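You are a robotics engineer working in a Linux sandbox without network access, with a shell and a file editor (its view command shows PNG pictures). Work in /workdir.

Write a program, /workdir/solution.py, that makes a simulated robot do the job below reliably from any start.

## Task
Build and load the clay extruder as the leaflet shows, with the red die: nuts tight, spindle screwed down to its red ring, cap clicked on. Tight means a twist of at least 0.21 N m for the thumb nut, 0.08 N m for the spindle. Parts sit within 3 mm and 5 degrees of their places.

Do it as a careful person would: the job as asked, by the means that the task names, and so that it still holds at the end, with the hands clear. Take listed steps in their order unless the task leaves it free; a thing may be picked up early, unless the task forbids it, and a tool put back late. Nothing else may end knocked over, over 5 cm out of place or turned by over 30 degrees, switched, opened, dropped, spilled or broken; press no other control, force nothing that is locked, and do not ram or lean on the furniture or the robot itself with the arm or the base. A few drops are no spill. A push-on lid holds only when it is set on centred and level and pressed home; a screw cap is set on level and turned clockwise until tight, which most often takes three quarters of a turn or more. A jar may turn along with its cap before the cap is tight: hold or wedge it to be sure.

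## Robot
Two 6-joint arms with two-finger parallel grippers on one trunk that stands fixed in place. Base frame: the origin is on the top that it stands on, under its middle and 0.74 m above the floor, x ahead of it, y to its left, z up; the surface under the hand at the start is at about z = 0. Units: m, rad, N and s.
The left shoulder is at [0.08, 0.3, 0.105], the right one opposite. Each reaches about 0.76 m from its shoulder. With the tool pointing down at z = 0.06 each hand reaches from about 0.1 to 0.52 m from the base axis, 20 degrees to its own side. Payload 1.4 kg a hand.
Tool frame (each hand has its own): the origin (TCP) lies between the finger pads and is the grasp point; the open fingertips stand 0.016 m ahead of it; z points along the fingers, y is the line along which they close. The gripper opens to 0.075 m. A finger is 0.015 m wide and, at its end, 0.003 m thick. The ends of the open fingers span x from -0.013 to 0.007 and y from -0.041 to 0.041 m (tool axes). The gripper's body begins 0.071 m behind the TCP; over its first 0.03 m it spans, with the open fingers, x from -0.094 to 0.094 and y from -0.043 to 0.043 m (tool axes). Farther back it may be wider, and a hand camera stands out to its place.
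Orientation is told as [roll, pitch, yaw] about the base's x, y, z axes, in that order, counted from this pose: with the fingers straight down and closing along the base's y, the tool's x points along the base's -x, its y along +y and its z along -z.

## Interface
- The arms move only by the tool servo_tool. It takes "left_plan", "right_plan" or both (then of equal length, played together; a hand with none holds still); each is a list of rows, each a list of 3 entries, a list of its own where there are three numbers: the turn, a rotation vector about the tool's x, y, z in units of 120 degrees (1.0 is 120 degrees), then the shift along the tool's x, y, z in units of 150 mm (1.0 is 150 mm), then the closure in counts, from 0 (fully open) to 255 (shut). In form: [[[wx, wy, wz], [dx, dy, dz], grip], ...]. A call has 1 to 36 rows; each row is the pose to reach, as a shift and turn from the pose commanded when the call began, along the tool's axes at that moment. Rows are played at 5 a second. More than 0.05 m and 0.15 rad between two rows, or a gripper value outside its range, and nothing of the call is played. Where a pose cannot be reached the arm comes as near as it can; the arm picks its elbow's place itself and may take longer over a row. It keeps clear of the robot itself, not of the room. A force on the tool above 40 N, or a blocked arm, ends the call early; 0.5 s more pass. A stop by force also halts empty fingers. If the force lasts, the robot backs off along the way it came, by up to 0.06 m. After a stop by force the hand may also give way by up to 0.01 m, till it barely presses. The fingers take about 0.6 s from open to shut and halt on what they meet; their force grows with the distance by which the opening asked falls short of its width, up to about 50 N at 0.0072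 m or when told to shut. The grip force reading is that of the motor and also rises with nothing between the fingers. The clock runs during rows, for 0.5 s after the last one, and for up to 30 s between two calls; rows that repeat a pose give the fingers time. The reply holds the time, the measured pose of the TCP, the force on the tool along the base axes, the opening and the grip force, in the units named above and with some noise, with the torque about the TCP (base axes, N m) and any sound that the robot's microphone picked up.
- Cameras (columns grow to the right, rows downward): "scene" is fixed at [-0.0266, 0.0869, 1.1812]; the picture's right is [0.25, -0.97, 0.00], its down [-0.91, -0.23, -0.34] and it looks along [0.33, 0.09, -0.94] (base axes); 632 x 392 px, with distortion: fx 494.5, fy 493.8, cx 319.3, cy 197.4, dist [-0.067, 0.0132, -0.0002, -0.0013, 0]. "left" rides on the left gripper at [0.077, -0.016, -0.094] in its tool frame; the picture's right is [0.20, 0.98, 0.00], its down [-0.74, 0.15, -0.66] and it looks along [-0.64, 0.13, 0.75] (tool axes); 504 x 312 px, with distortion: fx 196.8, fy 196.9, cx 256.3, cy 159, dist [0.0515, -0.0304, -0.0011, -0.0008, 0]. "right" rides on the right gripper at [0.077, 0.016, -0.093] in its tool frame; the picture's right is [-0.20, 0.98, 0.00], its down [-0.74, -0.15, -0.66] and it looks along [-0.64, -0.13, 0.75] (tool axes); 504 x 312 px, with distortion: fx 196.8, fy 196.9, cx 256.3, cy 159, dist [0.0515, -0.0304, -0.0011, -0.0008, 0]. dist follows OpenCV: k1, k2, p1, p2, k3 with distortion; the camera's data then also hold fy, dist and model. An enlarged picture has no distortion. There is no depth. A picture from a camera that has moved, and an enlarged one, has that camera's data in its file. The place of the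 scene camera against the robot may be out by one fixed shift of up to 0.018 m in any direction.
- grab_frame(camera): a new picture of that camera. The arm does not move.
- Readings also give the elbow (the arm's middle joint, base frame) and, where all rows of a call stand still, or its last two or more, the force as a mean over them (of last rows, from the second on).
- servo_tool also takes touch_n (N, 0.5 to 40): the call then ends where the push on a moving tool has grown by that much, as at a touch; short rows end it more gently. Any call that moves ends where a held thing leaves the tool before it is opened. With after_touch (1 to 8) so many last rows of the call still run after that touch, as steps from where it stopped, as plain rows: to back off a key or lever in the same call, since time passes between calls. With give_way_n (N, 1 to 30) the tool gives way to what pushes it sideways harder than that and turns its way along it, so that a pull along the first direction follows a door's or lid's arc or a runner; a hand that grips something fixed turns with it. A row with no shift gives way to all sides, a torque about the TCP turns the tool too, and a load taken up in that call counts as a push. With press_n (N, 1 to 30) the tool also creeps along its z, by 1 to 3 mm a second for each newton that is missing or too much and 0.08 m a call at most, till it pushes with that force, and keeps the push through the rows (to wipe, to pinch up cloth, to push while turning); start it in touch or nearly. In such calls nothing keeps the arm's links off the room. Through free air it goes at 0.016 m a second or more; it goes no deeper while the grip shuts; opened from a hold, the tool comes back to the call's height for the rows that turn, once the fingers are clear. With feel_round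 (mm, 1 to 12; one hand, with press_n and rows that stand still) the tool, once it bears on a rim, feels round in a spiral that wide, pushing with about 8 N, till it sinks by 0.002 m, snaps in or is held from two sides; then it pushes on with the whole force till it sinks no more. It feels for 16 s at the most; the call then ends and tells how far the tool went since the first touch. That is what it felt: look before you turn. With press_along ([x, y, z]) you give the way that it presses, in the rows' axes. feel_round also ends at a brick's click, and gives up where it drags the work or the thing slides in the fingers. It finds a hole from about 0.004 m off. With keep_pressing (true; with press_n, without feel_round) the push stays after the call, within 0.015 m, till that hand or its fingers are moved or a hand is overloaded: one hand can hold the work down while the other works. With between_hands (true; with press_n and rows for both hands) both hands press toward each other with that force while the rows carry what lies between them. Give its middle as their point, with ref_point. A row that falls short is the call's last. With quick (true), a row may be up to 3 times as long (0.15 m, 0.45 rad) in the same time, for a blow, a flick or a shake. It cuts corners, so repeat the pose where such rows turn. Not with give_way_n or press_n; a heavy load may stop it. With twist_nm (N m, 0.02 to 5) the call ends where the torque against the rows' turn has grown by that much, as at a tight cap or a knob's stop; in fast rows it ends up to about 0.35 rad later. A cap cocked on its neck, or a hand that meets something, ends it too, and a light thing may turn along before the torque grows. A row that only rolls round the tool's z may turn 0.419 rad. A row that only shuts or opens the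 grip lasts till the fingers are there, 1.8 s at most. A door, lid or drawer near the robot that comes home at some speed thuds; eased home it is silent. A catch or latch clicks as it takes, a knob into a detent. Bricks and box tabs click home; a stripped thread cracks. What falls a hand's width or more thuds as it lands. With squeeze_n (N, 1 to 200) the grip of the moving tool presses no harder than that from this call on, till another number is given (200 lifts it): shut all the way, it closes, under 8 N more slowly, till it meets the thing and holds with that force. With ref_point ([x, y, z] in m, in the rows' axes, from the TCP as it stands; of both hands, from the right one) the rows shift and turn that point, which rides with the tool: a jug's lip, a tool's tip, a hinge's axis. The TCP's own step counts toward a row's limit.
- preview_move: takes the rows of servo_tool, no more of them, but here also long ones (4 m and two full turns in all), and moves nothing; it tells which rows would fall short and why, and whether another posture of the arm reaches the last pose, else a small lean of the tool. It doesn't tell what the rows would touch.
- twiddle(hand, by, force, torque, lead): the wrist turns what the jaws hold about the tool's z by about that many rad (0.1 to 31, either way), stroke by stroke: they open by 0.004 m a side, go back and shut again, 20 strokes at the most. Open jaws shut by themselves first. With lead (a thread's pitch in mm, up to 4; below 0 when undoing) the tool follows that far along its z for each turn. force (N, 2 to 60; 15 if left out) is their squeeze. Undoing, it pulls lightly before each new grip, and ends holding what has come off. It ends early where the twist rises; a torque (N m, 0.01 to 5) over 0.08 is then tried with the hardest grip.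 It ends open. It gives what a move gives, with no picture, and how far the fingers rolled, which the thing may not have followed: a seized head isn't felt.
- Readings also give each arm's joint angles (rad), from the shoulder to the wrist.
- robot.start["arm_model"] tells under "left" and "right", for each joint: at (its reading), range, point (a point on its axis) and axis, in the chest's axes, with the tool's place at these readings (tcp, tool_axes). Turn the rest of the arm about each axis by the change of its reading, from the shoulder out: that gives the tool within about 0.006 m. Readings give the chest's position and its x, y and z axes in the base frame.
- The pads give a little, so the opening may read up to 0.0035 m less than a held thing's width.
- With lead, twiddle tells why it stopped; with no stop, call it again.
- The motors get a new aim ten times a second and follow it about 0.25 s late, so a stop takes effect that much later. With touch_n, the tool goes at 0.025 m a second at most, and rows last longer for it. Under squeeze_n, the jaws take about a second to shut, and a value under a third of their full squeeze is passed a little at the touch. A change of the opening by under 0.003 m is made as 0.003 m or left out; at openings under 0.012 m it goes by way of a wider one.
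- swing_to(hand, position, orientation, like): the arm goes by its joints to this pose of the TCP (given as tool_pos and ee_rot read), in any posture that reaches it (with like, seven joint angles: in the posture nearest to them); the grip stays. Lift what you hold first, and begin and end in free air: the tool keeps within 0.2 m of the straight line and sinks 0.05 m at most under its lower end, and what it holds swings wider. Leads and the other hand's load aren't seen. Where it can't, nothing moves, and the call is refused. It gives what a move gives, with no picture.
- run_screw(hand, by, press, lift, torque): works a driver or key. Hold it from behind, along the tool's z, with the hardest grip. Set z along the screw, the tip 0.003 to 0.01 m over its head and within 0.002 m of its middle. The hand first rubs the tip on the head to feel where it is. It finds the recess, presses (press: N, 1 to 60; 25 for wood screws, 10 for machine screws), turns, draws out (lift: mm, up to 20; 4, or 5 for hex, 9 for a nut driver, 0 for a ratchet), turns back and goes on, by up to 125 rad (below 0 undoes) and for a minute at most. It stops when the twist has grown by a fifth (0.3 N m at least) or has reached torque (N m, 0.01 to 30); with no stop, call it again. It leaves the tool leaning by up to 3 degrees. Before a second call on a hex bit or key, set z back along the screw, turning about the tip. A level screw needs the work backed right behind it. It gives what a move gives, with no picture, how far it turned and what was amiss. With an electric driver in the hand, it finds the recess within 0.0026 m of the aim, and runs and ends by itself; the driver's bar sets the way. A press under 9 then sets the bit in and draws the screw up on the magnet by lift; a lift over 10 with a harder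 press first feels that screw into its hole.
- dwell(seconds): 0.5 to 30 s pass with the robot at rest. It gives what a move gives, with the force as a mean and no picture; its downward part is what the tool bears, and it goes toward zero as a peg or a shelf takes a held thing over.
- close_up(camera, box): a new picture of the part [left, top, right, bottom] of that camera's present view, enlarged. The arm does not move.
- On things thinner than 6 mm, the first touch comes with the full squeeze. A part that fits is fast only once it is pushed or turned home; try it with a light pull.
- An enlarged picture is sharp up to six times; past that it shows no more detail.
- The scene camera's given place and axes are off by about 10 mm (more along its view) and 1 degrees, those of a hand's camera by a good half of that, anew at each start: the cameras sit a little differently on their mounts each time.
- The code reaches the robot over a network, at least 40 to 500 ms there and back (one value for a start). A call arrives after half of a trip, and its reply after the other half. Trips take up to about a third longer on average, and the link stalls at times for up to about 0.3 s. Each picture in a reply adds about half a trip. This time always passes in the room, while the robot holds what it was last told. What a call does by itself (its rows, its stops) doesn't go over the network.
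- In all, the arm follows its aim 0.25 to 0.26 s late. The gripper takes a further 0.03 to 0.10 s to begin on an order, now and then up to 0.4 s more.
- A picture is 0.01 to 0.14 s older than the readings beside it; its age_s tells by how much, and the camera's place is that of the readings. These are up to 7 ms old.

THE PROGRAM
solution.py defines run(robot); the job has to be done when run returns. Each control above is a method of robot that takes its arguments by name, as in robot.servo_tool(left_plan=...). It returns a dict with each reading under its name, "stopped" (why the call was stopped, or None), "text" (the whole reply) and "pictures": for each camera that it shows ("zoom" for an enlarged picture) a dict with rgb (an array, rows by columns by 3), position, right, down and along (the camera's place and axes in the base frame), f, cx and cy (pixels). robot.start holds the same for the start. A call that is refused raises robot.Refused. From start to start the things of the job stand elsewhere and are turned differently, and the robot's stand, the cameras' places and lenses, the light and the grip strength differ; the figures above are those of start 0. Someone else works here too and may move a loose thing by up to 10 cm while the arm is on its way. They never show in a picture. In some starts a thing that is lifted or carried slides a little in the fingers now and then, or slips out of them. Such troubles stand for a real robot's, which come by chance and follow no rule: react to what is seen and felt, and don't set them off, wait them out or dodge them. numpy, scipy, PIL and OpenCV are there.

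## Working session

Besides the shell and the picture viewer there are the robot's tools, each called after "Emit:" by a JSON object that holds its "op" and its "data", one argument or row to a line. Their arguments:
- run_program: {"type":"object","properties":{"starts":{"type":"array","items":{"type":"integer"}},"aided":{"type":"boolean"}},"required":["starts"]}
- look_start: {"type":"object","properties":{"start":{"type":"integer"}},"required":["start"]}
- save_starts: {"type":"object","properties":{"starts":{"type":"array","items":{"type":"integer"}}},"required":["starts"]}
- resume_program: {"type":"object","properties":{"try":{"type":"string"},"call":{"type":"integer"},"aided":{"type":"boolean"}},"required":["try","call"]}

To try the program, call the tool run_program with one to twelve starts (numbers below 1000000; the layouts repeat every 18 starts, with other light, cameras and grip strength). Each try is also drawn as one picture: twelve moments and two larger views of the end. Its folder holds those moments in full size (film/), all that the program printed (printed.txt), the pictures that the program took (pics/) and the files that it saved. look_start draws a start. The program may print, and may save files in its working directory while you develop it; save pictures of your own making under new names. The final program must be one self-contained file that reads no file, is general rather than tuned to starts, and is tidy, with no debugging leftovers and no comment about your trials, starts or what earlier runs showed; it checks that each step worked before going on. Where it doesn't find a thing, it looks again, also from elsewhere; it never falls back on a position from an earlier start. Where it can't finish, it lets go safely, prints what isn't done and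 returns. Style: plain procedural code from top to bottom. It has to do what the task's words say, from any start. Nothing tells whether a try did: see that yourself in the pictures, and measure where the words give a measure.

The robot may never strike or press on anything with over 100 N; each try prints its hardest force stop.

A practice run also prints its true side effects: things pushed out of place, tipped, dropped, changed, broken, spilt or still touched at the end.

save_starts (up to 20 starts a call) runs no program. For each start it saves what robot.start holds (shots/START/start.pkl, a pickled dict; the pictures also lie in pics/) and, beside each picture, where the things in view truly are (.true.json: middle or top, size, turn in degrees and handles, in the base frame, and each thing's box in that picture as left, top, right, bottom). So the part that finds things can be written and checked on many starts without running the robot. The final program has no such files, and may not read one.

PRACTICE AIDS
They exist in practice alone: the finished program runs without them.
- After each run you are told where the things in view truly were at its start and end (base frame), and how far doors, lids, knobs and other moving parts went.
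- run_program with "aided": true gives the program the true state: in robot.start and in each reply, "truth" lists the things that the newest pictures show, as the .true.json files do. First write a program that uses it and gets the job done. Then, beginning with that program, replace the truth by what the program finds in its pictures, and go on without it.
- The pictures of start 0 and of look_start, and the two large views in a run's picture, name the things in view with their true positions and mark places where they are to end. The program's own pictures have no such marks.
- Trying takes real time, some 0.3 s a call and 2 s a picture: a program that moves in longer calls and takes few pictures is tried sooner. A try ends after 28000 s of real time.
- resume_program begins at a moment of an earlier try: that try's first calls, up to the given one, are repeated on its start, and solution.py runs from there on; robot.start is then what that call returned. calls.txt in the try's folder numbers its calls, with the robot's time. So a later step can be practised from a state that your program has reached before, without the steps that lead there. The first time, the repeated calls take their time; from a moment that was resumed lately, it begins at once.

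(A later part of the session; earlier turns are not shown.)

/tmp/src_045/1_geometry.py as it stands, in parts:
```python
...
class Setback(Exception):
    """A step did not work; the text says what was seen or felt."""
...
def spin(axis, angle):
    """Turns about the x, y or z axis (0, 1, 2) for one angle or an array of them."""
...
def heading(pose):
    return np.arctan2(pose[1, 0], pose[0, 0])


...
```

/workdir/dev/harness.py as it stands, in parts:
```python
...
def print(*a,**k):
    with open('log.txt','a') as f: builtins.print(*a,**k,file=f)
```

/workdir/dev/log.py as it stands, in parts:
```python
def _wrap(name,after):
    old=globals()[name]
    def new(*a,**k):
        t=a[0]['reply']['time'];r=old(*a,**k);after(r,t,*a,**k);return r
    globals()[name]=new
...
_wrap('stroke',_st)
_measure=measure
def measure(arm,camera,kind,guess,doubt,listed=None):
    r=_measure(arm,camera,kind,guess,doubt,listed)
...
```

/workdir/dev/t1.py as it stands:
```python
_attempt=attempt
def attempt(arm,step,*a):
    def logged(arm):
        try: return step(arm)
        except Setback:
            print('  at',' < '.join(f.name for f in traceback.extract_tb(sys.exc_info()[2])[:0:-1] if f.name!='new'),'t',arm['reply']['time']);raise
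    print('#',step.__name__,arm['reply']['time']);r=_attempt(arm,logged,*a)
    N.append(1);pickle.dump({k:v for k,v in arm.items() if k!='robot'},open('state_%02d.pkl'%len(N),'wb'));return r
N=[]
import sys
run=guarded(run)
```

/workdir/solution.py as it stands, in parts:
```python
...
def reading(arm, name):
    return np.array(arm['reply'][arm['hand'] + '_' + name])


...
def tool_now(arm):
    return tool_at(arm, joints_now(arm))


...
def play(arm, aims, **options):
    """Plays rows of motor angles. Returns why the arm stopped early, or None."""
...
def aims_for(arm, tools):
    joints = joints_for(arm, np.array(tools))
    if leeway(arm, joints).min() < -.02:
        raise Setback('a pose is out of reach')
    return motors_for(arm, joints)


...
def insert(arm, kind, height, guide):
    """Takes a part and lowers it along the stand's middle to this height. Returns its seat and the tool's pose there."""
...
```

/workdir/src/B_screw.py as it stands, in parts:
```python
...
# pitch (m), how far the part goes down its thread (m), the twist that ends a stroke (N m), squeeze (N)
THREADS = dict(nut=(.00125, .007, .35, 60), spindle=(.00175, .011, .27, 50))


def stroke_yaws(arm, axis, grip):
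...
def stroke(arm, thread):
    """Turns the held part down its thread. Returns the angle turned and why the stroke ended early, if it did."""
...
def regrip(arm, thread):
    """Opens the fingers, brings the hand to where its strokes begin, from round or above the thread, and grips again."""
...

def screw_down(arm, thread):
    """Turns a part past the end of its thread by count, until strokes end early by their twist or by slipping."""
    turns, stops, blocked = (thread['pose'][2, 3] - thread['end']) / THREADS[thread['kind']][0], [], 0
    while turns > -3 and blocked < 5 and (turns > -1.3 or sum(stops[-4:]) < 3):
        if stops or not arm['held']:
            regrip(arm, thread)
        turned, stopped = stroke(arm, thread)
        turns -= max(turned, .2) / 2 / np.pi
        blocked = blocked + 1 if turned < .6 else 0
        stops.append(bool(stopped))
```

Emit:
{"op": "resume_program", "data": {
  "try": "048_start5",
  "call": 292,
  "aided": true
}}

```text
start 5: the program ran to its end; ended at 1760 s after 566 calls; force stops 0; side effects: extruder spindle is still touched; picture: runs/049_start5/film.png
truly, at the start (base frame, m): strap die middle [0.084, -0.083, 0.008], turned 104.0 degrees; extruder barrel middle [0.38, 0.045, 0.043], turned -58.0 degrees; clay slug middle [0.216, -0.383, 0.015], turned 149.0 degrees; clay slug middle [0.449, -0.07, 0.015], turned 12.0 degrees; piston middle [0.382, 0.135, 0.018], turned 58.0 degrees; crosshead middle [0.502, -0.189, 0.007], turned -87.0 degrees; wing handle middle [0.302, -0.311, 0.009], turned 111.0 degrees; thumb nut middle [0.141, -0.152, 0.008], turned 94.0 degrees; thumb nut middle [0.229, -0.234, 0.008], turned -102.0 degrees; spindle middle [0.181, -0.491, 0.012], turned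 157.0 degrees; lock cap middle [0.495, -0.407, 0.009], turned 143.0 degrees; bagged clay middle [0.45, 0.35, 0.043], turned -94.0 degrees; spindle block middle [0.425, -0.4, 0.017], turned -90.0 degrees; coil die middle [0.265, 0.11, 0.008], turned -70.0 degrees; star die middle [0.255, -0.07, 0.008], turned -70.0 degrees; leaflet middle [0.661, 0.037, 0.133], turned -88.0 degrees
truly, at the end (base frame, m): extruder barrel middle [0.36, -0.2, 0.105], turned -103.0 degrees; piston middle [0.36, -0.2, 0.146], turned 28.0 degrees; crosshead middle [0.359, -0.199, 0.174], turned -90.0 degrees; wing handle middle [0.302, -0.311, 0.009], turned 111.0 degrees; thumb nut middle [0.36, -0.144, 0.189], turned 125.0 degrees; spindle middle [0.359, -0.199, 0.216], turned -113.0 degrees; lock cap middle [0.495, -0.407, 0.009], turned 143.0 degrees; star die middle [0.255, -0.07, 0.008], turned -70.0 degrees; spindle block middle [0.425, -0.4, 0.017], turned -90.0 degrees; coil die middle [0.265, 0.11, 0.008], turned -70.0 degrees; leaflet middle [0.661, 0.037, 0.133], turned -88.0 degrees
 [([0.36, -0.144, 0.196], 97.0, 0), ([0.229, -0.234, 0.008], -102.0, 0)]
shut 3:0.39/28.6 9:0.17/28.2 15:-0.04/27.2 18:0.41/26.9 21:0.96/26.9 25:1.05/27.5 31:0.90/28.2 36:0.74/28.6 42:0.58/28.9 48:0.45/28.6 55:0.27/28.2 61:0.02/27.5 65:0.33/26.9 68:0.82/26.9 71:1.15/27.2 78:0.96/28.2 56.7 [([0.36, -0.144, 0.189], 130.0, 0), ([0.229, -0.234, 0.008], -102.0, 0)]
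open 4:0.03/41.8 10:0.06/41.8 15:0.01/41.8 20:0.05/41.8 26:0.02/41.8 31:0.09/41.8 36:0.05/41.8 41:0.03/41.8 46:0.05/41.8 51:0.02/41.8 56:0.04/41.8 61:0.03/41.8 67:0.05/41.8 72:0.06/41.8 77:0.07/41.8 82:0.06/41.8 0.0 [([0.36, -0.144, 0.189], 130.0, 0), ([0.229, -0.234, 0.008], -102.0, 0)]
shut 3:0.46/28.9 8:0.28/28.6 14:0.12/27.9 20:0.15/27.2 23:0.62/26.9 25:1.07/27.2 30:1.02/27.9 36:0.86/28.6 42:0.74/28.9 48:0.53/28.9 54:0.37/28.6 60:0.22/27.9 66:0.03/27.2 69:0.55/26.9 72:1.07/26.9 77:0.95/27.9 55.8 [([0.36, -0.144, 0.189], 127.0, 0), ([0.229, -0.234, 0.008], -102.0, 0)]
shut 2:0.58/28.9 8:0.40/28.6 14:0.26/28.2 20:0.02/27.5 24:0.42/26.9 27:0.83/26.9 31:0.96/27.5 36:0.87/28.2 42:0.76/28.6 48:0.61/28.9 54:0.44/28.6 60:0.27/28.2 66:0.05/27.5 70:0.33/26.9 73:0.84/26.9 78:0.95/27.5 48.7 [([0.36, -0.144, 0.189], 125.0, 0), ([0.229, -0.234, 0.008], -102.0, 0)]
shut 4:0.07/27.2 10:0.03/27.2 15:0.05/27.2 20:0.08/27.2 25:0.06/27.2 30:0.07/27.2 35:0.08/27.2 40:0.10/27.2 45:0.05/27.2 50:0.05/27.2 56:0.08/27.2 61:0.12/27.2 66:0.10/27.2 71:0.11/27.2 76:0.12/27.2 81:0.09/27.2 48.8 [([0.359, -0.199, 0.225], 167.0, 0)]
shut 4:0.66/27.2 9:0.47/27.2 14:0.36/27.2 19:0.65/27.2 24:0.65/27.2 29:0.52/27.2 34:0.52/27.2 40:0.67/27.2 45:0.51/27.2 50:0.38/27.2 55:0.56/27.2 60:0.60/27.2 64:0.86/27.2 70:0.54/27.2 76:0.63/27.2 81:0.76/27.2 47.7 [([0.359, -0.199, 0.216], -113.0, 0)]
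open 5:0.03/40.1 10:0.04/40.1 15:0.04/40.1 20:0.04/40.1 26:0.05/40.1 31:0.06/40.1 36:0.03/40.1 41:0.06/40.1 46:0.02/40.1 51:0.07/40.1 56:0.07/40.1 61:0.03/40.1 67:0.09/40.1 72:0.06/40.1 77:0.09/40.1 82:0.04/40.1 0.0 [([0.359, -0.199, 0.216], -112.0, 0)]
shut 4:0.65/27.2 9:0.51/27.2 14:0.42/27.2 19:0.67/27.2 24:0.56/27.2 29:0.50/27.2 34:0.56/27.2 39:0.62/27.2 45:0.58/27.2 50:0.39/27.2 55:0.63/27.2 59:0.67/27.2 65:0.39/27.2 70:0.49/27.2 75:0.73/27.2 80:0.57/27.2 49.9 [([0.359, -0.199, 0.216], -113.0, 0)]
shut 3:0.60/27.2 9:0.50/27.2 14:0.39/27.2 19:0.65/27.2 24:0.60/27.2 29:0.37/27.2 34:0.57/27.2 39:0.59/27.2 43:0.84/27.2 49:0.72/27.2 55:0.58/27.2 59:0.82/27.2 65:0.81/27.2 71:0.54/27.2 75:0.63/27.2 80:0.81/27.2 47.9 [([0.359, -0.199, 0.216], -113.0, 0)]
```

```bash
cd /workdir && grep -c HEARD runs/049_start5/log.txt; cat runs/049_start5/log.txt | cut -c1-300; grep -h -B1 "ring" runs/04[78]_*/log.txt | grep -o ".\{40\}ring.\{8\}" | head -30
python3 - <<'E'
import glob,numpy as np
for f in sorted(glob.glob('runs/048_*/strokes.txt')):
    r=[l.split() for l in open(f)]
    for k in ('nut','spindle'):
        t=[float(x[3]) for x in r if x[0]==k and x[2]=='-']
        if t: print(f,k,np.percentile(t,[5,50,95,100]).round(2))
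E
```

```text
0
  held 477 nut gap 28.9 fit 0.91/137 [-0.5 -0.4 10.8] lean 31.2 side 0.6 [([0.14, -0.155, 0.031], 94.0, 1)]
  grasp 458 nut True lean 30 [ 145.8 -154.    -0.7] at -0 yaw -0  gap 28.9
  held 485 nut gap 28.9 fit 0.90/134 [-0.8 -0.4 11.4] lean 30.5 side 0.4 [([0.358, -0.146, 0.223], 177.0, 2)]
  held 487 nut gap 28.9 fit 0.85/128 [-0.8 -0.4 11.3] lean 30.5 side 0.4 [([0.359, -0.147, 0.215], 178.0, 1)]
  lower nut n=1 sight [ 2.4  0.1 -2.8] [ 0.1  1.3 11.3] >5 [1.2 1.4 5.4] >-2 [ 0.5  2.4 -2.8  0.1  0.7 -0.4] [ 1.4 -0.9 -0.5]
116 115 115 115 115 115 115 115 115 115 115 115 115 116 115 115 115 116 112 68! 65! 19! 19! 98~ 97~   held 1071 spindle gap 27.2 fit 0.66/115 [ 0.6 -0.6  7.1] lean 76.5 side -0.4 [([0.18, -0.49, 0.036], 161.0, 82)]
  grasp 1053 spindle True lean 76 [ 172.3 -446.4    3.7] at 5 yaw -0  gap 27.2
  laid [ 295.1 -482.1   20.5]
  held 1108 spindle gap 27.2 fit 0.69/114 [-3.  -0.8  6.8] lean 60.1 side -1.1 [([0.269, -0.488, 0.037], 166.0, 82)]
  grasp 1090 spindle True lean 56 [ 233.  -514.7    2.5] at 4 yaw -0  gap 27.2
  held 1118 spindle gap 27.2 fit 0.74/127 [-3.  -0.7  6.8] lean 59.8 side -1.0 [([0.353, -0.2, 0.25], -112.0, 4)]
  held 1121 spindle gap 27.2 fit 0.72/124 [-3.  -0.7  6.8] lean 58.9 side -0.9 [([0.357, -0.201, 0.241], -112.0, 4)]
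  guide crosshead [ 1.1 -0.2 -0.8] 0.75/53
  lower spindle n=1 sight [1.  1.2 0.2] [0.5 0.5 7.8] >-2 [-0.7  1.4  0.2  0.6  0.6 -0.4] [ 0.9 -1.1  1.3]
116 6! 116 115 116 116 115 5! 116 116 116 115 116 4! 116 110! 6! 116 116 103! 116 116 116 115 116 116 43! 45! 59! 116 
runs/048_start12/strokes.txt nut [-0.03  0.02  0.07  0.54]
runs/048_start12/strokes.txt spindle [-0.03  0.02  0.29  0.32]
runs/048_start13/strokes.txt nut [-0.03  0.04  0.08  0.24]
runs/048_start13/strokes.txt spindle [-0.01  0.02  0.15  0.44]
runs/048_start15/strokes.txt nut [-0.03  0.04  0.09  0.53]
runs/048_start15/strokes.txt spindle [-0.03  0.02  0.31  0.42]
runs/048_start16/strokes.txt nut [-0.02  0.02  0.07  0.11]
runs/048_start16/strokes.txt spindle [-0.01  0.03  0.15  0.46]
runs/048_start17/strokes.txt nut [-0.02  0.04  0.11  0.36]
runs/048_start3/strokes.txt nut [-0.01  0.03  0.06  0.07]
runs/048_start3/strokes.txt spindle [-0.01  0.02  0.17  0.18]
runs/048_start5/strokes.txt nut [-0.    0.04  0.08  0.68]
runs/048_start5/strokes.txt spindle [-0.05  0.02  0.3   0.36]
```

```bash
cd /workdir && grep -ho ".\{0,40\}ring -\?[0-9inf.]*" runs/04[678]_*/log.txt | head -30
python3 - <<'E'
import sys;sys.path.insert(0,'tools');from sub import sub
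s=open('src/B_screw.py').read()
i=s.index('def screw_down')
s=s[:i]+'''def is_tight(arm, thread):
    """Turns the held part slowly through a stroke and feels whether the twist rises well above what the job asks."""
    for aim in aims_for(arm, thread['pose'] @ spin(2, thread['yaws'][1::2]) @ thread['grip']):
        stopped = play(arm, [aim] * 3)
        if reading(arm, 'torque')[2] > TIGHT[thread['kind']]:
            return True
        if stopped:
            break
    return False


def screw_down(arm, thread):
    """Turns a part past the end of its thread by count, and on until it is felt to be tight."""
    turns, stops = (thread['pose'][2, 3] - thread['end']) / THREADS[thread['kind']][0], 0
    if not arm['held']:
        regrip(arm, thread)
    while turns > -4:
        turned, stopped = stroke(arm, thread)
        turns, stops = turns - max(turned, .2) / 2 / np.pi, stops + 1 if stopped else 0
        regrip(arm, thread)
        if turns < -1 or stops > 3:
            if is_tight(arm, thread):
                return
            regrip(arm, thread)
    raise Setback(f'the {thread["kind"]} does not get tight')
'''
s=s.replace('''spindle=(.00175, .011, .27, 50))
''','''spindle=(.00175, .011, .27, 50))
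TIGHT = dict(nut=.5, spindle=.35)  # the twist that the job asks, with room for the joints' friction (N m)
''')
open('src/B_screw.py','w').write(s)
sub('dev/log.py',"_measure=measure\n","_wrap('is_tight',lambda r,t,arm,th:print('[%s %.2f %.0f]'%(r,reading(arm,'torque')[2],np.degrees(th['yaws'][0]-heading(tool_now(arm)@inverse(th['grip'])))),end=' '))\n_measure=measure\n")
E
python3 tools/build.py dev/harness.py dev/log.py dev/t1.py && python3 -c "import ast;ast.parse(open('solution.py').read())"; cat src/1_geometry.py src/2_shapes.py | head -160
```

```text
  at travel < bring 
  ring 9.5
Setback: the red ring 
  ring 3.5
  ring 3.8
  ring 3.5
  ring 3.0
  ring 4.0
  ring 2.8
  ring 3.8
  ring 4.0
  at travel < bring 
  ring 3.8
  ring 3.8
  ring 3.8
  ring 4.0
  at travel < bring 
  ring 4.3
  ring 3.8
  at travel < bring 
  at travel < bring 
  at travel < bring 
  ring 3.3
  ring 4.0
  ring 3.8
  ring 3.8
  ring 3.8
  ring 3.8
  at travel < bring 
  ring 4.0
"""Builds and loads the clay extruder.

The scene camera finds the parts and the hand camera calibrates the working arm on the stand. Each part is then
measured by its outline, picked, measured again in the hand, set in its place by sight and touch, and checked.
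Poses are 4 x 4 matrices in metres; the shapes of things are given in millimetres.
"""
import cv2
import numpy as np
from numpy.linalg import inv as inverse, norm
from scipy.ndimage import gaussian_filter1d
from scipy.optimize import least_squares
from scipy.sparse.csgraph import dijkstra
from scipy.spatial import ConvexHull
from scipy.spatial.transform import Rotation


class Setback(Exception):
    """A step did not work; the text says what was seen or felt."""


# ---------------------------------------------------------------- poses

def shift(x=0., y=0., z=0.):
    pose = np.eye(4)
    pose[:3, 3] = x, y, z
    return pose


def spin(axis, angle):
    """Turns about the x, y or z axis (0, 1, 2) for one angle or an array of them."""
    pose = np.zeros(np.shape(angle) + (4, 4)) + np.eye(4)
    i, j = (axis + 1) % 3, (axis + 2) % 3
    pose[..., i, i] = pose[..., j, j] = np.cos(angle)
    pose[..., j, i] = np.sin(angle)
    pose[..., i, j] = -np.sin(angle)
    return pose


def frame(position=(0, 0, 0), turn=(0, 0, 0)):
    pose = shift(*position)
    pose[:3, :3] = Rotation.from_rotvec(turn).as_matrix()
    return pose


def rotvec(pose):
    return Rotation.from_matrix(pose[..., :3, :3].reshape(-1, 3, 3)).as_rotvec().reshape(pose.shape[:-2] + (3,))


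def apply(pose, points):
    return np.asarray(points, float) @ pose[:3, :3].T + pose[:3, 3]


def nudged(pose, change, pivot):
    """The pose shifted by change[:3] and turned by change[3:] about the pivot."""
    return frame(pivot + change[:3], change[3:]) @ shift(*-pivot) @ pose


def heading(pose):
    return np.arctan2(pose[1, 0], pose[0, 0])


def wrapped(angle, period=2 * np.pi):
    return (angle + period / 2) % period - period / 2
# ---------------------------------------------------------------- shapes

COLOURS = dict(table=(190, 165, 125), red=(182, 74, 58), steel=(150, 146, 140), mirror=(140, 126, 106),
               clay=(125, 116, 104), white=(200, 193, 175), blue=(60, 90, 101), black=(60, 60, 58),
               brass=(150, 112, 33), orange=(215, 125, 55), hole=(70, 60, 48), finger=(50, 48, 45),
               green=(55, 140, 80), yellow=(215, 180, 50), wood=(175, 135, 85))


def solid(colour, points, radius=0.):
    """A convex solid. For clearances it counts as its bounding box with corners of that radius."""
    points = np.array(points, float) / 1000
    hull, low, high = ConvexHull(points), points.min(0), points.max(0)
    return dict(colour=colour, points=points[hull.vertices], planes=np.unique(hull.equations.round(6), axis=0),
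                middle=(low + high) / 2, half=(high - low) / 2, radius=radius / 1000)


def lathe(colour, profile, x=0, y=0, sides=36, phase=0):
    """Solid of revolution from (radius, height) pairs."""
    angles = np.arange(sides) * 2 * np.pi / sides + phase
    return solid(colour, [(x + r * np.cos(a), y + r * np.sin(a), z) for r, z in profile for a in angles], max(profile)[0])


def rod(colour, radius, low, high, x=0, y=0, bevel=0, foot=0):
    return lathe(colour, [(radius - foot, low), (radius, low + foot), (radius, high - bevel), (radius - bevel, high)], x, y)


def disc(colour, radius, height, x=0, y=0, sides=36, phase=0):
    return lathe(colour, [(radius, height - .1), (radius, height + .05)], x, y, sides, phase)


def slab(colour, half_x, half_y, low, high, bevel=0):
    return solid(colour, [(i * (half_x - cut), j * (half_y - cut), z) for i in (-1, 1) for j in (-1, 1)
                          for cut, z in ((0, low), (0, high - bevel), (bevel, high))])


def die_shape(colour):
    return [rod(colour, 28, 0, 10, bevel=1), rod(colour, 22.5, 10, 16, bevel=1.5)]


def post_shape(y):
    return [rod('blue', 11, 5.5, 39.5, 0, y), rod('mirror', 7.5, 50.3, 166.7, 0, y), disc('steel', 7.5, 166.7, 0, y),
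            rod('steel', 4, 166.7, 196.7, 0, y, bevel=1.3)] + [disc('steel', 6.6, 11.7, x, y * 1.332, 6, np.pi / 6) for x in (-42, 42)]


POST = .056
SHAPES = {
    'stand': [slab('blue', 55, 88, 0, 5.5), slab('blue', 37.8, 71.8, 39.5, 50.3)] + post_shape(56) + post_shape(-56),
    'die': die_shape('red'),
    'barrel': [rod('table', 28.5, 0, 84.9), disc('steel', 28.5, 85), disc('hole', 23.5, 85.05)],
    'slug': [rod('clay', 21, 0, 30, bevel=3, foot=3)],
    'piston': [rod('white', 22.6, 0, 18), rod('steel', 11, 18, 36, bevel=1.5)],
    'crosshead': [slab('blue', 73, 16, 0, 14, bevel=1), disc('hole', 6.2, 14)] + [disc('hole', 4.7, 14, x) for x in (-56, 56)],
    'nut': [rod('brass', 14.7, 4.5, 16), rod('brass', 8.5, 0, 4.5)],
    'spindle': [rod('steel', 6, 18, 58), rod('steel', 6, -1, 14, foot=1.5), rod('red', 6.1, 14, 18), rod('steel', 14, 58, 72),
                rod('steel', 6, 72, 91), rod('steel', 4, 91, 101, bevel=1)],
    'handle': [rod('black', 14, 0, 18), slab('black', 52, 5.8, 2.3, 16)] + [rod('black', 9.9, 0, 18, x, 0, 2, 2) for x in (-52, 52)],
    'cap': [rod('orange', 11, 0, 17, bevel=2.5)],
    'green die': die_shape('green'),
    'yellow die': die_shape('yellow'),
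    'block': [slab('wood', 35, 35, 0, 34), disc('hole', 6.5, 34)],
    'bag': [slab('clay', 70, 120, 0, 85, bevel=10)],
    'leaflet': [slab('white', 4, 215, 0, 325)]}
FINGER = [(16, -6, 6, 2.5), (-11, -28, 6, 7), (-50, -60, 5, 25), (-70, -90, 5, 25)]  # z, x from, x to, thickness
LYING = {'spindle': shift(z=.0125) @ spin(1, np.radians(82)) @ shift(z=-.0505)}
SYMMETRY = {'stand': np.pi, 'crosshead': np.pi, 'handle': np.pi, 'spindle': 2 * np.pi, 'block': np.pi / 2, 'bag': np.pi}


def corners(shape):
    return np.vstack([part['points'] for part in shape])


def middle_of(thing):
    points = corners(SHAPES[thing['kind']])
    return apply(thing['pose'], (points.min(0) + points.max(0)) / 2)


def height_of(kind):
    return corners(SHAPES[kind])[:, 2].max()


def hand_shape(gap):
    body = solid('finger', [(x, y, z) for x in (-94, 8) for y in (-55, 55) for z in (-101, -70)])
    return [body] + [solid('finger', [(x, side * (500 * gap + y), z) for z, low, high, thick in section for x in (low, high)
                                      for y in (.3, thick)]) for side in (-1, 1) for section in (FINGER[:2], FINGER[1:])]
```

Emit:
{"op": "run_program", "data": {
  "starts": [35,18,19,20,22,24,25,26,27,28,29,32]
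}}

```text
start 35: the program ran to its end; ended at 3331 s after 2506 calls; force stops 0; side effects: none; picture: runs/050_start35/film.png
truly, at the start (base frame, m): strap die middle [0.134, 0.418, 0.008], turned -53.0 degrees; extruder barrel middle [0.504, 0.22, 0.043], turned -106.0 degrees; clay slug middle [0.359, 0.462, 0.015], turned -89.0 degrees; clay slug middle [0.434, 0.475, 0.015], turned -86.0 degrees; piston middle [0.445, 0.547, 0.018], turned -118.0 degrees; crosshead middle [0.248, 0.038, 0.007], turned 41.0 degrees; wing handle middle [0.257, 0.213, 0.009], turned 58.0 degrees; thumb nut middle [0.438, 0.01, 0.008], turned -85.0 degrees; thumb nut middle [0.151, 0.226, 0.008], turned -152.0 degrees; spindle middle [0.452, 0.3, 0.014], turned -177.0 degrees; lock cap middle [0.38, 0.001, 0.009], turned 115.0 degrees; coil die middle [0.265, 0.61, 0.008], turned -70.0 degrees; long ware board middle [0.48, -0.2, 0.006], turned -88.0 degrees; star die middle [0.255, 0.43, 0.008], turned -70.0 degrees; bagged clay middle [0.45, 0.85, 0.043], turned -94.0 degrees; spindle block middle [0.425, 0.1, 0.017], turned -90.0 degrees
truly, at the end (base frame, m): strap die middle [0.359, 0.3, 0.06], turned -93.0 degrees; extruder barrel middle [0.359, 0.3, 0.105], turned -107.0 degrees; clay slug middle [0.361, 0.301, 0.113], turned -121.0 degrees; piston middle [0.359, 0.3, 0.146], turned -148.0 degrees; crosshead middle [0.36, 0.3, 0.174], turned 90.0 degrees; wing handle middle [0.257, 0.213, 0.009], turned 58.0 degrees; thumb nut middle [0.36, 0.244, 0.189], turned -33.0 degrees; thumb nut middle [0.36, 0.356, 0.189], turned -129.0 degrees; spindle middle [0.452, 0.3, 0.014], turned -177.0 degrees; lock cap middle [0.38, 0.001, 0.009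], turned 115.0 degrees; star die middle [0.255, 0.43, 0.008], turned -70.0 degrees; coil die middle [0.265, 0.61, 0.008], turned -70.0 degrees

start 18: the program ran to its end; ended at 2274 s after 915 calls; force stops 0; side effects: none; picture: runs/050_start18/film.png
truly, at the start (base frame, m): strap die middle [0.362, 0.547, 0.008], turned 95.0 degrees; extruder barrel middle [0.472, 0.431, 0.043], turned 148.0 degrees; clay slug middle [0.448, 0.272, 0.015], turned 134.0 degrees; clay slug middle [0.529, 0.215, 0.015], turned 136.0 degrees; piston middle [0.346, 0.642, 0.018], turned 155.0 degrees; crosshead middle [0.289, 0.06, 0.007], turned -84.0 degrees; wing handle middle [0.236, 0.282, 0.009], turned -150.0 degrees; thumb nut middle [0.231, -0.028, 0.008], turned 1.0 degrees; thumb nut middle [0.393, -0.049, 0.008], turned 118.0 degrees; spindle middle [0.183, 0.103, 0.012], turned 115.0 degrees; lock cap middle [0.185, 0.205, 0.009], turned -100.0 degrees; long ware board middle [0.48, -0.2, 0.006], turned -88.0 degrees; spindle block middle [0.425, 0.1, 0.017], turned -90.0 degrees; star die middle [0.255, 0.43, 0.008], turned -70.0 degrees; leaflet middle [0.639, 0.54, 0.133], turned -90.0 degrees; coil die middle [0.265, 0.61, 0.008], turned -70.0 degrees
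truly, at the end (base frame, m): strap die middle [0.36, 0.3, 0.06], turned 88.0 degrees; extruder barrel middle [0.36, 0.3, 0.105], turned 147.0 degrees; clay slug middle [0.358, 0.298, 0.113], turned -152.0 degrees; clay slug middle [0.359, 0.3, 0.083], turned 151.0 degrees; piston middle [0.359, 0.3, 0.146], turned 110.0 degrees; crosshead middle [0.359, 0.3, 0.174], turned -90.0 degrees; wing handle middle [0.36, 0.3, 0.248], turned 90.0 degrees; thumb nut middle [0.36, 0.244, 0.189], turned 72.0 degrees; thumb nut middle [0.36, 0.356, 0.189], turned -168.0 degrees; spindle middle [0.359, 0.3, 0.215], turned -84.0 degrees; lock cap middle [0.359, 0.3, 0.266], turned -10.0 degrees; star die middle [0.255, 0.43, 0.008], turned -70.0 degrees; coil die middle [0.265, 0.61, 0.008], turned -70.0 degrees

start 19: the program ran to its end; ended at 2065 s after 924 calls; force stops 0; side effects: none; picture: runs/050_start19/film.png
truly, at the start (base frame, m): strap die middle [0.431, 0.033, 0.008], turned 131.0 degrees; extruder barrel middle [0.453, -0.112, 0.043], turned 117.0 degrees; clay slug middle [0.479, -0.2, 0.015], turned -93.0 degrees; clay slug middle [0.453, 0.118, 0.015], turned 112.0 degrees; piston middle [0.33, 0.013, 0.018], turned -92.0 degrees; crosshead middle [0.387, -0.485, 0.007], turned 170.0 degrees; wing handle middle [0.24, -0.205, 0.009], turned -71.0 degrees; thumb nut middle [0.133, -0.207, 0.008], turned 108.0 degrees; thumb nut middle [0.212, -0.513, 0.008], turned -87.0 degrees; spindle middle [0.242, -0.404, 0.012], turned -26.0 degrees; lock cap middle [0.229, -0.334, 0.009], turned 166.0 degrees; bagged clay middle [0.45, 0.35, 0.043], turned -94.0 degrees; spindle block middle [0.425, -0.4, 0.017], turned -90.0 degrees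; coil die middle [0.265, 0.11, 0.008], turned -70.0 degrees; star die middle [0.255, -0.07, 0.008], turned -70.0 degrees; leaflet middle [0.633, 0.012, 0.133], turned -85.0 degrees
truly, at the end (base frame, m): strap die middle [0.36, -0.2, 0.06], turned 90.0 degrees; extruder barrel middle [0.36, -0.2, 0.105], turned 72.0 degrees; clay slug middle [0.362, -0.199, 0.083], turned 83.0 degrees; piston middle [0.36, -0.2, 0.146], turned -120.0 degrees; crosshead middle [0.361, -0.2, 0.174], turned -90.0 degrees; wing handle middle [0.361, -0.199, 0.248], turned 89.0 degrees; thumb nut middle [0.36, -0.256, 0.189], turned 145.0 degrees; thumb nut middle [0.36, -0.144, 0.189], turned 33.0 degrees; spindle middle [0.361, -0.2, 0.215], turned -105.0 degrees; lock cap middle [0.361, -0.2, 0.266], turned -135.0 degrees; spindle block middle [0.425, -0.4, 0.017], turned -90.0 degrees

start 20: the program ran to its end; ended at 1930 s after 900 calls; force stops 0; side effects: none; picture: runs/050_start20/film.png
truly, at the start (base frame, m): strap die middle [0.124, 0.472, 0.008], turned 78.0 degrees; extruder barrel middle [0.462, 0.355, 0.043], turned -130.0 degrees; clay slug middle [0.481, 0.197, 0.015], turned 161.0 degrees; clay slug middle [0.421, 0.54, 0.015], turned 60.0 degrees; piston middle [0.39, 0.443, 0.018], turned 134.0 degrees; crosshead middle [0.2, 0.082, 0.007], turned -30.0 degrees; wing handle middle [0.195, 0.252, 0.009], turned 11.0 degrees; thumb nut middle [0.401, -0.053, 0.008], turned -60.0 degrees; spindle middle [0.47, 0.032, 0.013], turned 49.0 degrees; lock cap middle [0.349, -0.047, 0.009], turned 28.0 degrees; long ware board middle [0.48, -0.2, 0.006], turned -88.0 degrees; spindle block middle [0.425, 0.1, 0.017], turned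 -90.0 degrees; star die middle [0.255, 0.43, 0.008], turned -70.0 degrees; leaflet middle [0.655, 0.506, 0.133], turned -91.0 degrees; coil die middle [0.265, 0.61, 0.008], turned -70.0 degrees
truly, at the end (base frame, m): extruder barrel middle [0.359, 0.301, 0.105], turned -100.0 degrees; clay slug middle [0.36, 0.3, 0.113], turned 160.0 degrees; clay slug middle [0.36, 0.301, 0.083], turned 30.0 degrees; piston middle [0.359, 0.3, 0.146], turned 105.0 degrees; crosshead middle [0.36, 0.3, 0.174], turned -89.0 degrees; wing handle middle [0.361, 0.3, 0.248], turned 90.0 degrees; thumb nut middle [0.36, 0.356, 0.189], turned 7.0 degrees; spindle middle [0.36, 0.3, 0.215], turned -142.0 degrees; lock cap middle [0.36, 0.3, 0.266], turned 73.0 degrees; star die middle [0.255, 0.43, 0.008], turned -70.0 degrees; coil die middle [0.265, 0.61, 0.008], turned -70.0 degrees

start 22: the program ran to its end; ended at 2508 s after 1264 calls; force stops 0; side effects: none; picture: runs/050_start22/film.png
truly, at the start (base frame, m): strap die middle [0.246, -0.291, 0.008], turned 112.0 degrees; extruder barrel middle [0.482, -0.252, 0.043], turned -43.0 degrees; clay slug middle [0.405, -0.128, 0.015], turned -31.0 degrees; clay slug middle [0.162, -0.352, 0.015], turned -101.0 degrees; piston middle [0.502, -0.063, 0.018], turned -19.0 degrees; crosshead middle [0.348, -0.428, 0.007], turned 5.0 degrees; wing handle middle [0.185, -0.464, 0.009], turned -23.0 degrees; thumb nut middle [0.498, -0.44, 0.008], turned 127.0 degrees; thumb nut middle [0.19, -0.662, 0.008], turned 81.0 degrees; spindle middle [0.189, -0.573, 0.012], turned -101.0 degrees; lock cap middle [0.307, -0.642, 0.009], turned 177.0 degrees; bagged clay middle [0.45, 0.25, 0.043], turned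 -94.0 degrees; star die middle [0.255, -0.17, 0.008], turned -70.0 degrees; spindle block middle [0.425, -0.5, 0.017], turned -90.0 degrees; coil die middle [0.265, 0.01, 0.008], turned -70.0 degrees; leaflet middle [0.657, -0.069, 0.133], turned -90.0 degrees
truly, at the end (base frame, m): extruder barrel middle [0.36, -0.3, 0.105], turned -74.0 degrees; piston middle [0.359, -0.301, 0.146], turned -50.0 degrees; crosshead middle [0.36, -0.301, 0.174], turned -90.0 degrees; wing handle middle [0.36, -0.301, 0.248], turned 90.0 degrees; thumb nut middle [0.36, -0.244, 0.189], turned 144.0 degrees; thumb nut middle [0.36, -0.356, 0.189], turned 163.0 degrees; spindle middle [0.36, -0.301, 0.215], turned -115.0 degrees; lock cap middle [0.36, -0.301, 0.266], turned -123.0 degrees; spindle block middle [0.425, -0.5, 0.017], turned -90.0 degrees

start 24: the program ran to its end; ended at 1953 s after 860 calls; force stops 0; side effects: none; picture: runs/050_start24/film.png
truly, at the start (base frame, m): strap die middle [0.099, 0.466, 0.008], turned 156.0 degrees; extruder barrel middle [0.491, 0.329, 0.043], turned 177.0 degrees; clay slug middle [0.394, 0.632, 0.015], turned -59.0 degrees; clay slug middle [0.488, 0.572, 0.015], turned 80.0 degrees; piston middle [0.433, 0.501, 0.018], turned -159.0 degrees; crosshead middle [0.104, 0.117, 0.007], turned 132.0 degrees; wing handle middle [0.217, 0.324, 0.009], turned 25.0 degrees; thumb nut middle [0.468, 0.189, 0.008], turned -18.0 degrees; thumb nut middle [0.282, 0.038, 0.008], turned -96.0 degrees; spindle middle [0.502, 0.058, 0.013], turned -73.0 degrees; lock cap middle [0.173, 0.217, 0.009], turned 27.0 degrees; coil die middle [0.265, 0.61, 0.008], turned -70.0 degrees; long ware board middle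 [0.48, -0.2, 0.006], turned -88.0 degrees; star die middle [0.255, 0.43, 0.008], turned -70.0 degrees; bagged clay middle [0.45, 0.85, 0.043], turned -94.0 degrees; spindle block middle [0.425, 0.1, 0.017], turned -90.0 degrees
truly, at the end (base frame, m): extruder barrel middle [0.36, 0.3, 0.105], turned 133.0 degrees; clay slug middle [0.36, 0.3, 0.113], turned -101.0 degrees; clay slug middle [0.36, 0.301, 0.083], turned 51.0 degrees; piston middle [0.359, 0.3, 0.146], turned 172.0 degrees; crosshead middle [0.36, 0.3, 0.174], turned 90.0 degrees; wing handle middle [0.36, 0.3, 0.248], turned 90.0 degrees; thumb nut middle [0.36, 0.244, 0.189], turned 4.0 degrees; thumb nut middle [0.36, 0.356, 0.189], turned -26.0 degrees; spindle middle [0.36, 0.3, 0.215], turned 166.0 degrees; lock cap middle [0.36, 0.3, 0.266], turned -2.0 degrees; star die middle [0.255, 0.43, 0.008], turned -70.0 degrees; coil die middle [0.265, 0.61, 0.008], turned -70.0 degrees

start 25: the program ran to its end; ended at 2084 s after 987 calls; force stops 0; side effects: none; picture: runs/050_start25/film.png
truly, at the start (base frame, m): strap die middle [0.232, 0.298, 0.008], turned -24.0 degrees; extruder barrel middle [0.149, 0.429, 0.043], turned 46.0 degrees; clay slug middle [0.473, 0.282, 0.015], turned -59.0 degrees; clay slug middle [0.362, 0.603, 0.015], turned -4.0 degrees; piston middle [0.463, 0.561, 0.018], turned 74.0 degrees; crosshead middle [0.158, 0.078, 0.007], turned -6.0 degrees; wing handle middle [0.207, 0.179, 0.009], turned -36.0 degrees; thumb nut middle [0.464, 0.361, 0.008], turned 102.0 degrees; thumb nut middle [0.311, 0.169, 0.008], turned 78.0 degrees; spindle middle [0.524, 0.174, 0.013], turned 5.0 degrees; lock cap middle [0.274, 0.073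, 0.009], turned 115.0 degrees; long ware board middle [0.48, -0.2, 0.006], turned -88.0 degrees; star die middle [0.255, 0.43, 0.008], turned -70.0 degrees; spindle block middle [0.425, 0.1, 0.017], turned -90.0 degrees; leaflet middle [0.636, 0.525, 0.133], turned -89.0 degrees; coil die middle [0.265, 0.61, 0.008], turned -70.0 degrees
truly, at the end (base frame, m): strap die middle [0.36, 0.301, 0.06], turned -93.0 degrees; extruder barrel middle [0.36, 0.3, 0.105], turned -44.0 degrees; clay slug middle [0.36, 0.302, 0.113], turned -98.0 degrees; clay slug middle [0.361, 0.302, 0.083], turned -49.0 degrees; piston middle [0.359, 0.3, 0.146], turned 45.0 degrees; crosshead middle [0.36, 0.3, 0.174], turned 89.0 degrees; wing handle middle [0.361, 0.3, 0.248], turned -89.0 degrees; thumb nut middle [0.36, 0.244, 0.189], turned 152.0 degrees; thumb nut middle [0.36, 0.356, 0.189], turned 146.0 degrees; spindle middle [0.36, 0.3, 0.215], turned -97.0 degrees; lock cap middle [0.36, 0.3, 0.266], turned 160.0 degrees; star die middle [0.255, 0.43, 0.008], turned -70.0 degrees; coil die middle [0.265, 0.61, 0.008], turned -70.0 degrees

start 26: the program ran to its end; ended at 2051 s after 881 calls; force stops 0; side effects: none; picture: runs/050_start26/film.png
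truly, at the start (base frame, m): strap die middle [0.366, 0.607, 0.008], turned -117.0 degrees; extruder barrel middle [0.493, 0.566, 0.043], turned -167.0 degrees; clay slug middle [0.293, 0.481, 0.015], turned 83.0 degrees; clay slug middle [0.437, 0.286, 0.015], turned 17.0 degrees; piston middle [0.438, 0.392, 0.018], turned -81.0 degrees; crosshead middle [0.506, 0.175, 0.007], turned 50.0 degrees; wing handle middle [0.204, 0.23, 0.009], turned 149.0 degrees; thumb nut middle [0.508, 0.281, 0.008], turned -8.0 degrees; thumb nut middle [0.277, -0.058, 0.008], turned -113.0 degrees; spindle middle [0.408, 0.131, 0.012], turned -73.0 degrees; lock cap middle [0.213, 0.149, 0.009], turned -32.0 degrees; coil die middle [0.265, 0.56, 0.008], turned -70.0 degrees; long ware board middle [0.48, -0.25, 0.006], turned -88.0 degrees; star die middle [0.255, 0.38, 0.008], turned -70.0 degrees; bagged clay middle [0.45, 0.8, 0.043], turned -94.0 degrees; spindle block middle [0.425, 0.05, 0.017], turned -90.0 degrees
truly, at the end (base frame, m): strap die middle [0.36, 0.25, 0.06], turned 86.0 degrees; extruder barrel middle [0.36, 0.25, 0.105], turned 163.0 degrees; clay slug middle [0.358, 0.248, 0.113], turned 29.0 degrees; clay slug middle [0.359, 0.25, 0.083], turned -63.0 degrees; piston middle [0.359, 0.25, 0.146], turned -112.0 degrees; crosshead middle [0.36, 0.249, 0.174], turned -90.0 degrees; wing handle middle [0.361, 0.249, 0.248], turned -90.0 degrees; thumb nut middle [0.36, 0.306, 0.189], turned 59.0 degrees; thumb nut middle [0.36, 0.194, 0.189], turned -53.0 degrees; spindle middle [0.36, 0.249, 0.215], turned 146.0 degrees; lock cap middle [0.36, 0.249, 0.266], turned -32.0 degrees; coil die middle [0.265, 0.56, 0.008], turned -70.0 degrees; star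 die middle [0.255, 0.38, 0.008], turned -70.0 degrees

start 27: the program ran to its end; ended at 2143 s after 839 calls; force stops 0; side effects: none; picture: runs/050_start27/film.png
truly, at the start (base frame, m): strap die middle [0.128, -0.181, 0.008], turned -101.0 degrees; extruder barrel middle [0.46, -0.029, 0.043], turned -121.0 degrees; clay slug middle [0.387, -0.328, 0.015], turned -174.0 degrees; clay slug middle [0.483, -0.123, 0.015], turned 48.0 degrees; piston middle [0.492, 0.104, 0.018], turned 69.0 degrees; crosshead middle [0.243, -0.415, 0.007], turned -177.0 degrees; wing handle middle [0.25, -0.334, 0.009], turned -173.0 degrees; thumb nut middle [0.306, -0.519, 0.008], turned 103.0 degrees; thumb nut middle [0.194, -0.527, 0.008], turned -15.0 degrees; spindle middle [0.535, -0.468, 0.012], turned 82.0 degrees; lock cap middle [0.462, -0.245, 0.009], turned 155.0 degrees; bagged clay middle [0.45, 0.35, 0.043], turned -94.0 degrees; coil die middle [0.265, 0.11, 0.008], turned -70.0 degrees; spindle block middle [0.425, -0.4, 0.017], turned -90.0 degrees; leaflet middle [0.649, 0.008, 0.133], turned -88.0 degrees; long ware board middle [0.48, -0.7, 0.006], turned -88.0 degrees
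truly, at the end (base frame, m): strap die middle [0.361, -0.2, 0.06], turned -92.0 degrees; extruder barrel middle [0.361, -0.2, 0.105], turned -151.0 degrees; piston middle [0.361, -0.199, 0.146], turned 38.0 degrees; crosshead middle [0.36, -0.2, 0.174], turned -90.0 degrees; wing handle middle [0.361, -0.2, 0.248], turned 90.0 degrees; thumb nut middle [0.36, -0.144, 0.189], turned -148.0 degrees; thumb nut middle [0.36, -0.256, 0.189], turned 79.0 degrees; spindle middle [0.36, -0.2, 0.215], turned -126.0 degrees; lock cap middle [0.36, -0.2, 0.266], turned 95.0 degrees; spindle block middle [0.425, -0.4, 0.017], turned -90.0 degrees

start 28: the program ran to its end; ended at 2082 s after 1041 calls; force stops 0; side effects: none; picture: runs/050_start28/film.png
truly, at the start (base frame, m): strap die middle [0.427, 0.037, 0.008], turned -159.0 degrees; extruder barrel middle [0.166, -0.13, 0.043], turned 178.0 degrees; clay slug middle [0.508, -0.246, 0.015], turned 98.0 degrees; clay slug middle [0.489, -0.065, 0.015], turned -128.0 degrees; piston middle [0.351, 0.129, 0.018], turned 11.0 degrees; crosshead middle [0.17, -0.511, 0.007], turned 109.0 degrees; wing handle middle [0.197, -0.241, 0.009], turned 7.0 degrees; thumb nut middle [0.349, -0.545, 0.008], turned -34.0 degrees; thumb nut middle [0.328, -0.388, 0.008], turned -54.0 degrees; spindle middle [0.234, -0.353, 0.012], turned -60.0 degrees; lock cap middle [0.278, -0.522, 0.009], turned 124.0 degrees; bagged clay middle [0.45, 0.35, 0.043], turned -94.0 degrees; spindle block middle [0.425, -0.4, 0.017], turned -90.0 degrees; coil die middle [0.265, 0.11, 0.008], turned -70.0 degrees; star die middle [0.255, -0.07, 0.008], turned -70.0 degrees; leaflet middle [0.652, 0.021, 0.133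], turned -93.0 degrees
truly, at the end (base frame, m): strap die middle [0.36, -0.2, 0.06], turned -86.0 degrees; extruder barrel middle [0.36, -0.2, 0.105], turned 134.0 degrees; piston middle [0.36, -0.199, 0.146], turned -34.0 degrees; crosshead middle [0.361, -0.2, 0.174], turned -90.0 degrees; wing handle middle [0.361, -0.2, 0.248], turned 90.0 degrees; thumb nut middle [0.36, -0.256, 0.189], turned 43.0 degrees; thumb nut middle [0.36, -0.144, 0.189], turned 12.0 degrees; spindle middle [0.361, -0.2, 0.215], turned -110.0 degrees; lock cap middle [0.361, -0.2, 0.266], turned -176.0 degrees

start 29: the program ran to its end; ended at 1446 s after 1493 calls; force stops 1, the hardest at 40 N; side effects: none; picture: runs/050_start29/film.png
truly, at the start (base frame, m): strap die middle [0.397, 0.634, 0.008], turned 106.0 degrees; extruder barrel middle [0.451, 0.451, 0.043], turned 35.0 degrees; clay slug middle [0.358, 0.188, 0.015], turned -84.0 degrees; clay slug middle [0.144, 0.447, 0.015], turned -115.0 degrees; piston middle [0.446, 0.344, 0.018], turned 48.0 degrees; crosshead middle [0.525, 0.215, 0.007], turned -164.0 degrees; wing handle middle [0.268, 0.262, 0.009], turned -116.0 degrees; thumb nut middle [0.338, 0.125, 0.008], turned -62.0 degrees; thumb nut middle [0.239, 0.126, 0.008], turned -156.0 degrees; spindle middle [0.09, 0.077, 0.012], turned 126.0 degrees; lock cap middle [0.415, 0.169, 0.009], turned -12.0 degrees; long ware board middle [0.48, -0.2, 0.006], turned -88.0 degrees; spindle block middle [0.425, 0.1, 0.017], turned -90.0 degrees; star die middle [0.255, 0.43, 0.008], turned -70.0 degrees; leaflet middle [0.634, 0.529, 0.133], turned -97.0 degrees; coil die middle [0.265, 0.61, 0.008], turned -70.0 degrees
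truly, at the end (base frame, m): strap die middle [0.397, 0.634, 0.008], turned 106.0 degrees; extruder barrel middle [0.451, 0.451, 0.043], turned 35.0 degrees; clay slug middle [0.358, 0.188, 0.015], turned -84.0 degrees; clay slug middle [0.144, 0.447, 0.015], turned -115.0 degrees; piston middle [0.446, 0.344, 0.018], turned 48.0 degrees; crosshead middle [0.525, 0.215, 0.007], turned -164.0 degrees; wing handle middle [0.268, 0.262, 0.009], turned -116.0 degrees; thumb nut middle [0.338, 0.125, 0.008], turned -62.0 degrees; spindle middle [0.09, 0.077, 0.012], turned 126.0 degrees; lock cap middle [0.415, 0.169, 0.009], turned -12.0 degrees; star die middle [0.255, 0.43, 0.008], turned -70.0 degrees; coil die middle [0.265, 0.61, 0.008], turned -70.0 degrees

start 32: the program ran to its end; ended at 1942 s after 873 calls; force stops 0; side effects: none; picture: runs/050_start32/film.png
truly, at the start (base frame, m): strap die middle [0.107, 0.486, 0.008], turned 138.0 degrees; extruder barrel middle [0.448, 0.677, 0.043], turned 93.0 degrees; clay slug middle [0.442, 0.433, 0.015], turned 99.0 degrees; clay slug middle [0.167, 0.4, 0.015], turned 68.0 degrees; piston middle [0.38, 0.533, 0.018], turned -66.0 degrees; crosshead middle [0.52, 0.183, 0.007], turned 68.0 degrees; wing handle middle [0.199, 0.187, 0.009], turned -178.0 degrees; thumb nut middle [0.389, -0.023, 0.008], turned -86.0 degrees; thumb nut middle [0.348, 0.145, 0.008], turned 101.0 degrees; spindle middle [0.308, 0.067, 0.012], turned -148.0 degrees; lock cap middle [0.202, 0.089, 0.009], turned -104.0 degrees; coil die middle [0.265, 0.61, 0.008], turned -70.0 degrees; long ware board middle [0.48, -0.2, 0.006], turned -88.0 degrees; star die middle [0.255, 0.43, 0.008], turned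 -70.0 degrees; bagged clay middle [0.45, 0.85, 0.043], turned -94.0 degrees; spindle block middle [0.425, 0.1, 0.017], turned -90.0 degrees
truly, at the end (base frame, m): strap die middle [0.36, 0.3, 0.06], turned 89.0 degrees; extruder barrel middle [0.36, 0.3, 0.105], turned 47.0 degrees; clay slug middle [0.359, 0.299, 0.113], turned -10.0 degrees; piston middle [0.359, 0.299, 0.146], turned -98.0 degrees; crosshead middle [0.36, 0.301, 0.174], turned -89.0 degrees; wing handle middle [0.361, 0.301, 0.248], turned 90.0 degrees; thumb nut middle [0.36, 0.244, 0.189], turned -51.0 degrees; thumb nut middle [0.36, 0.356, 0.189], turned 152.0 degrees; spindle middle [0.36, 0.301, 0.215], turned -115.0 degrees; lock cap middle [0.36, 0.301, 0.266], turned -30.0 degrees; star die middle [0.255, 0.43, 0.008], turned -70.0 degrees; coil die middle [0.265, 0.61, 0.008], turned -70.0 degrees
```

```bash
cd /workdir; cut -c1-260 runs/050_start29/log.txt | head -90
```

```text
# calibrate 50.8
# take_stock 152.2
  not seen slug kept
  not seen nut kept
  not seen crosshead kept
  at search < take_stock t 258.1
Setback: the die is not to be found.
  not seen slug kept
  not seen nut kept
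  not seen crosshead kept
  at search < take_stock t 362.2
Setback: the die is not to be found.
  not seen cap kept
  not seen slug kept
  not seen nut kept
  not seen slug kept
  not seen crosshead kept
  at search < take_stock t 470.4
Setback: the die is not to be found.
  not seen cap kept
  not seen slug kept
  not seen nut kept
  not seen crosshead kept
  at search < take_stock t 578.4
Setback: the die is not to be found.
  not seen cap kept
  not seen slug kept
  not seen nut kept
  not seen crosshead kept
  at search < take_stock t 690.2
Setback: the die is not to be found.
  not seen cap kept
  not seen slug kept
  not seen nut kept
  not seen crosshead kept
  at search < take_stock t 801.0
Setback: the die is not to be found.
# seat_die 801.0
  not seen cap kept
  not seen slug kept
  not seen nut kept
  not seen slug kept
  not seen crosshead kept
  at search < take < insert < seat_die t 912.3
Setback: the die is not to be found.
  not seen cap kept
  not seen slug kept
  not seen nut kept
  not seen crosshead kept
  at search < take < insert < seat_die t 1014.1
Setback: the die is not to be found.
  not seen cap kept
  not seen slug kept
  not seen nut kept
  not seen slug kept
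  STOP stopped in row 11 (left hand): the force on the tool passed its limit  1112.2
  at travel < point_camera < overlook < search < take < insert < seat_die t 1113.1
Setback: the arm was stopped on its way (stopped in row 11 (left hand): the force on the tool passed its limit at 40 N (the readings are from after the stop); the commanded pose is now the measured one).
  not seen cap kept
  not seen slug kept
  not seen nut kept
  not seen crosshead kept
  at search < take < insert < seat_die t 1221.2
Setback: the die is not to be found.
  not seen cap kept
  not seen slug kept
  not seen nut kept
  not seen crosshead kept
  at search < take < insert < seat_die t 1332.4
Setback: the die is not to be found.
  not seen cap kept
  not seen slug kept
  not seen nut kept
  not seen crosshead kept
  at search < take < insert < seat_die t 1438.5
Setback: the die is not to be found.
# stand_back 1438.5
Not done: the search for all parts, the red die, the barrel, the first slug, the second slug, the piston, the crosshead, the first nut, the second nut, the spindle, the handle, the turn of the handle, the cap.
```

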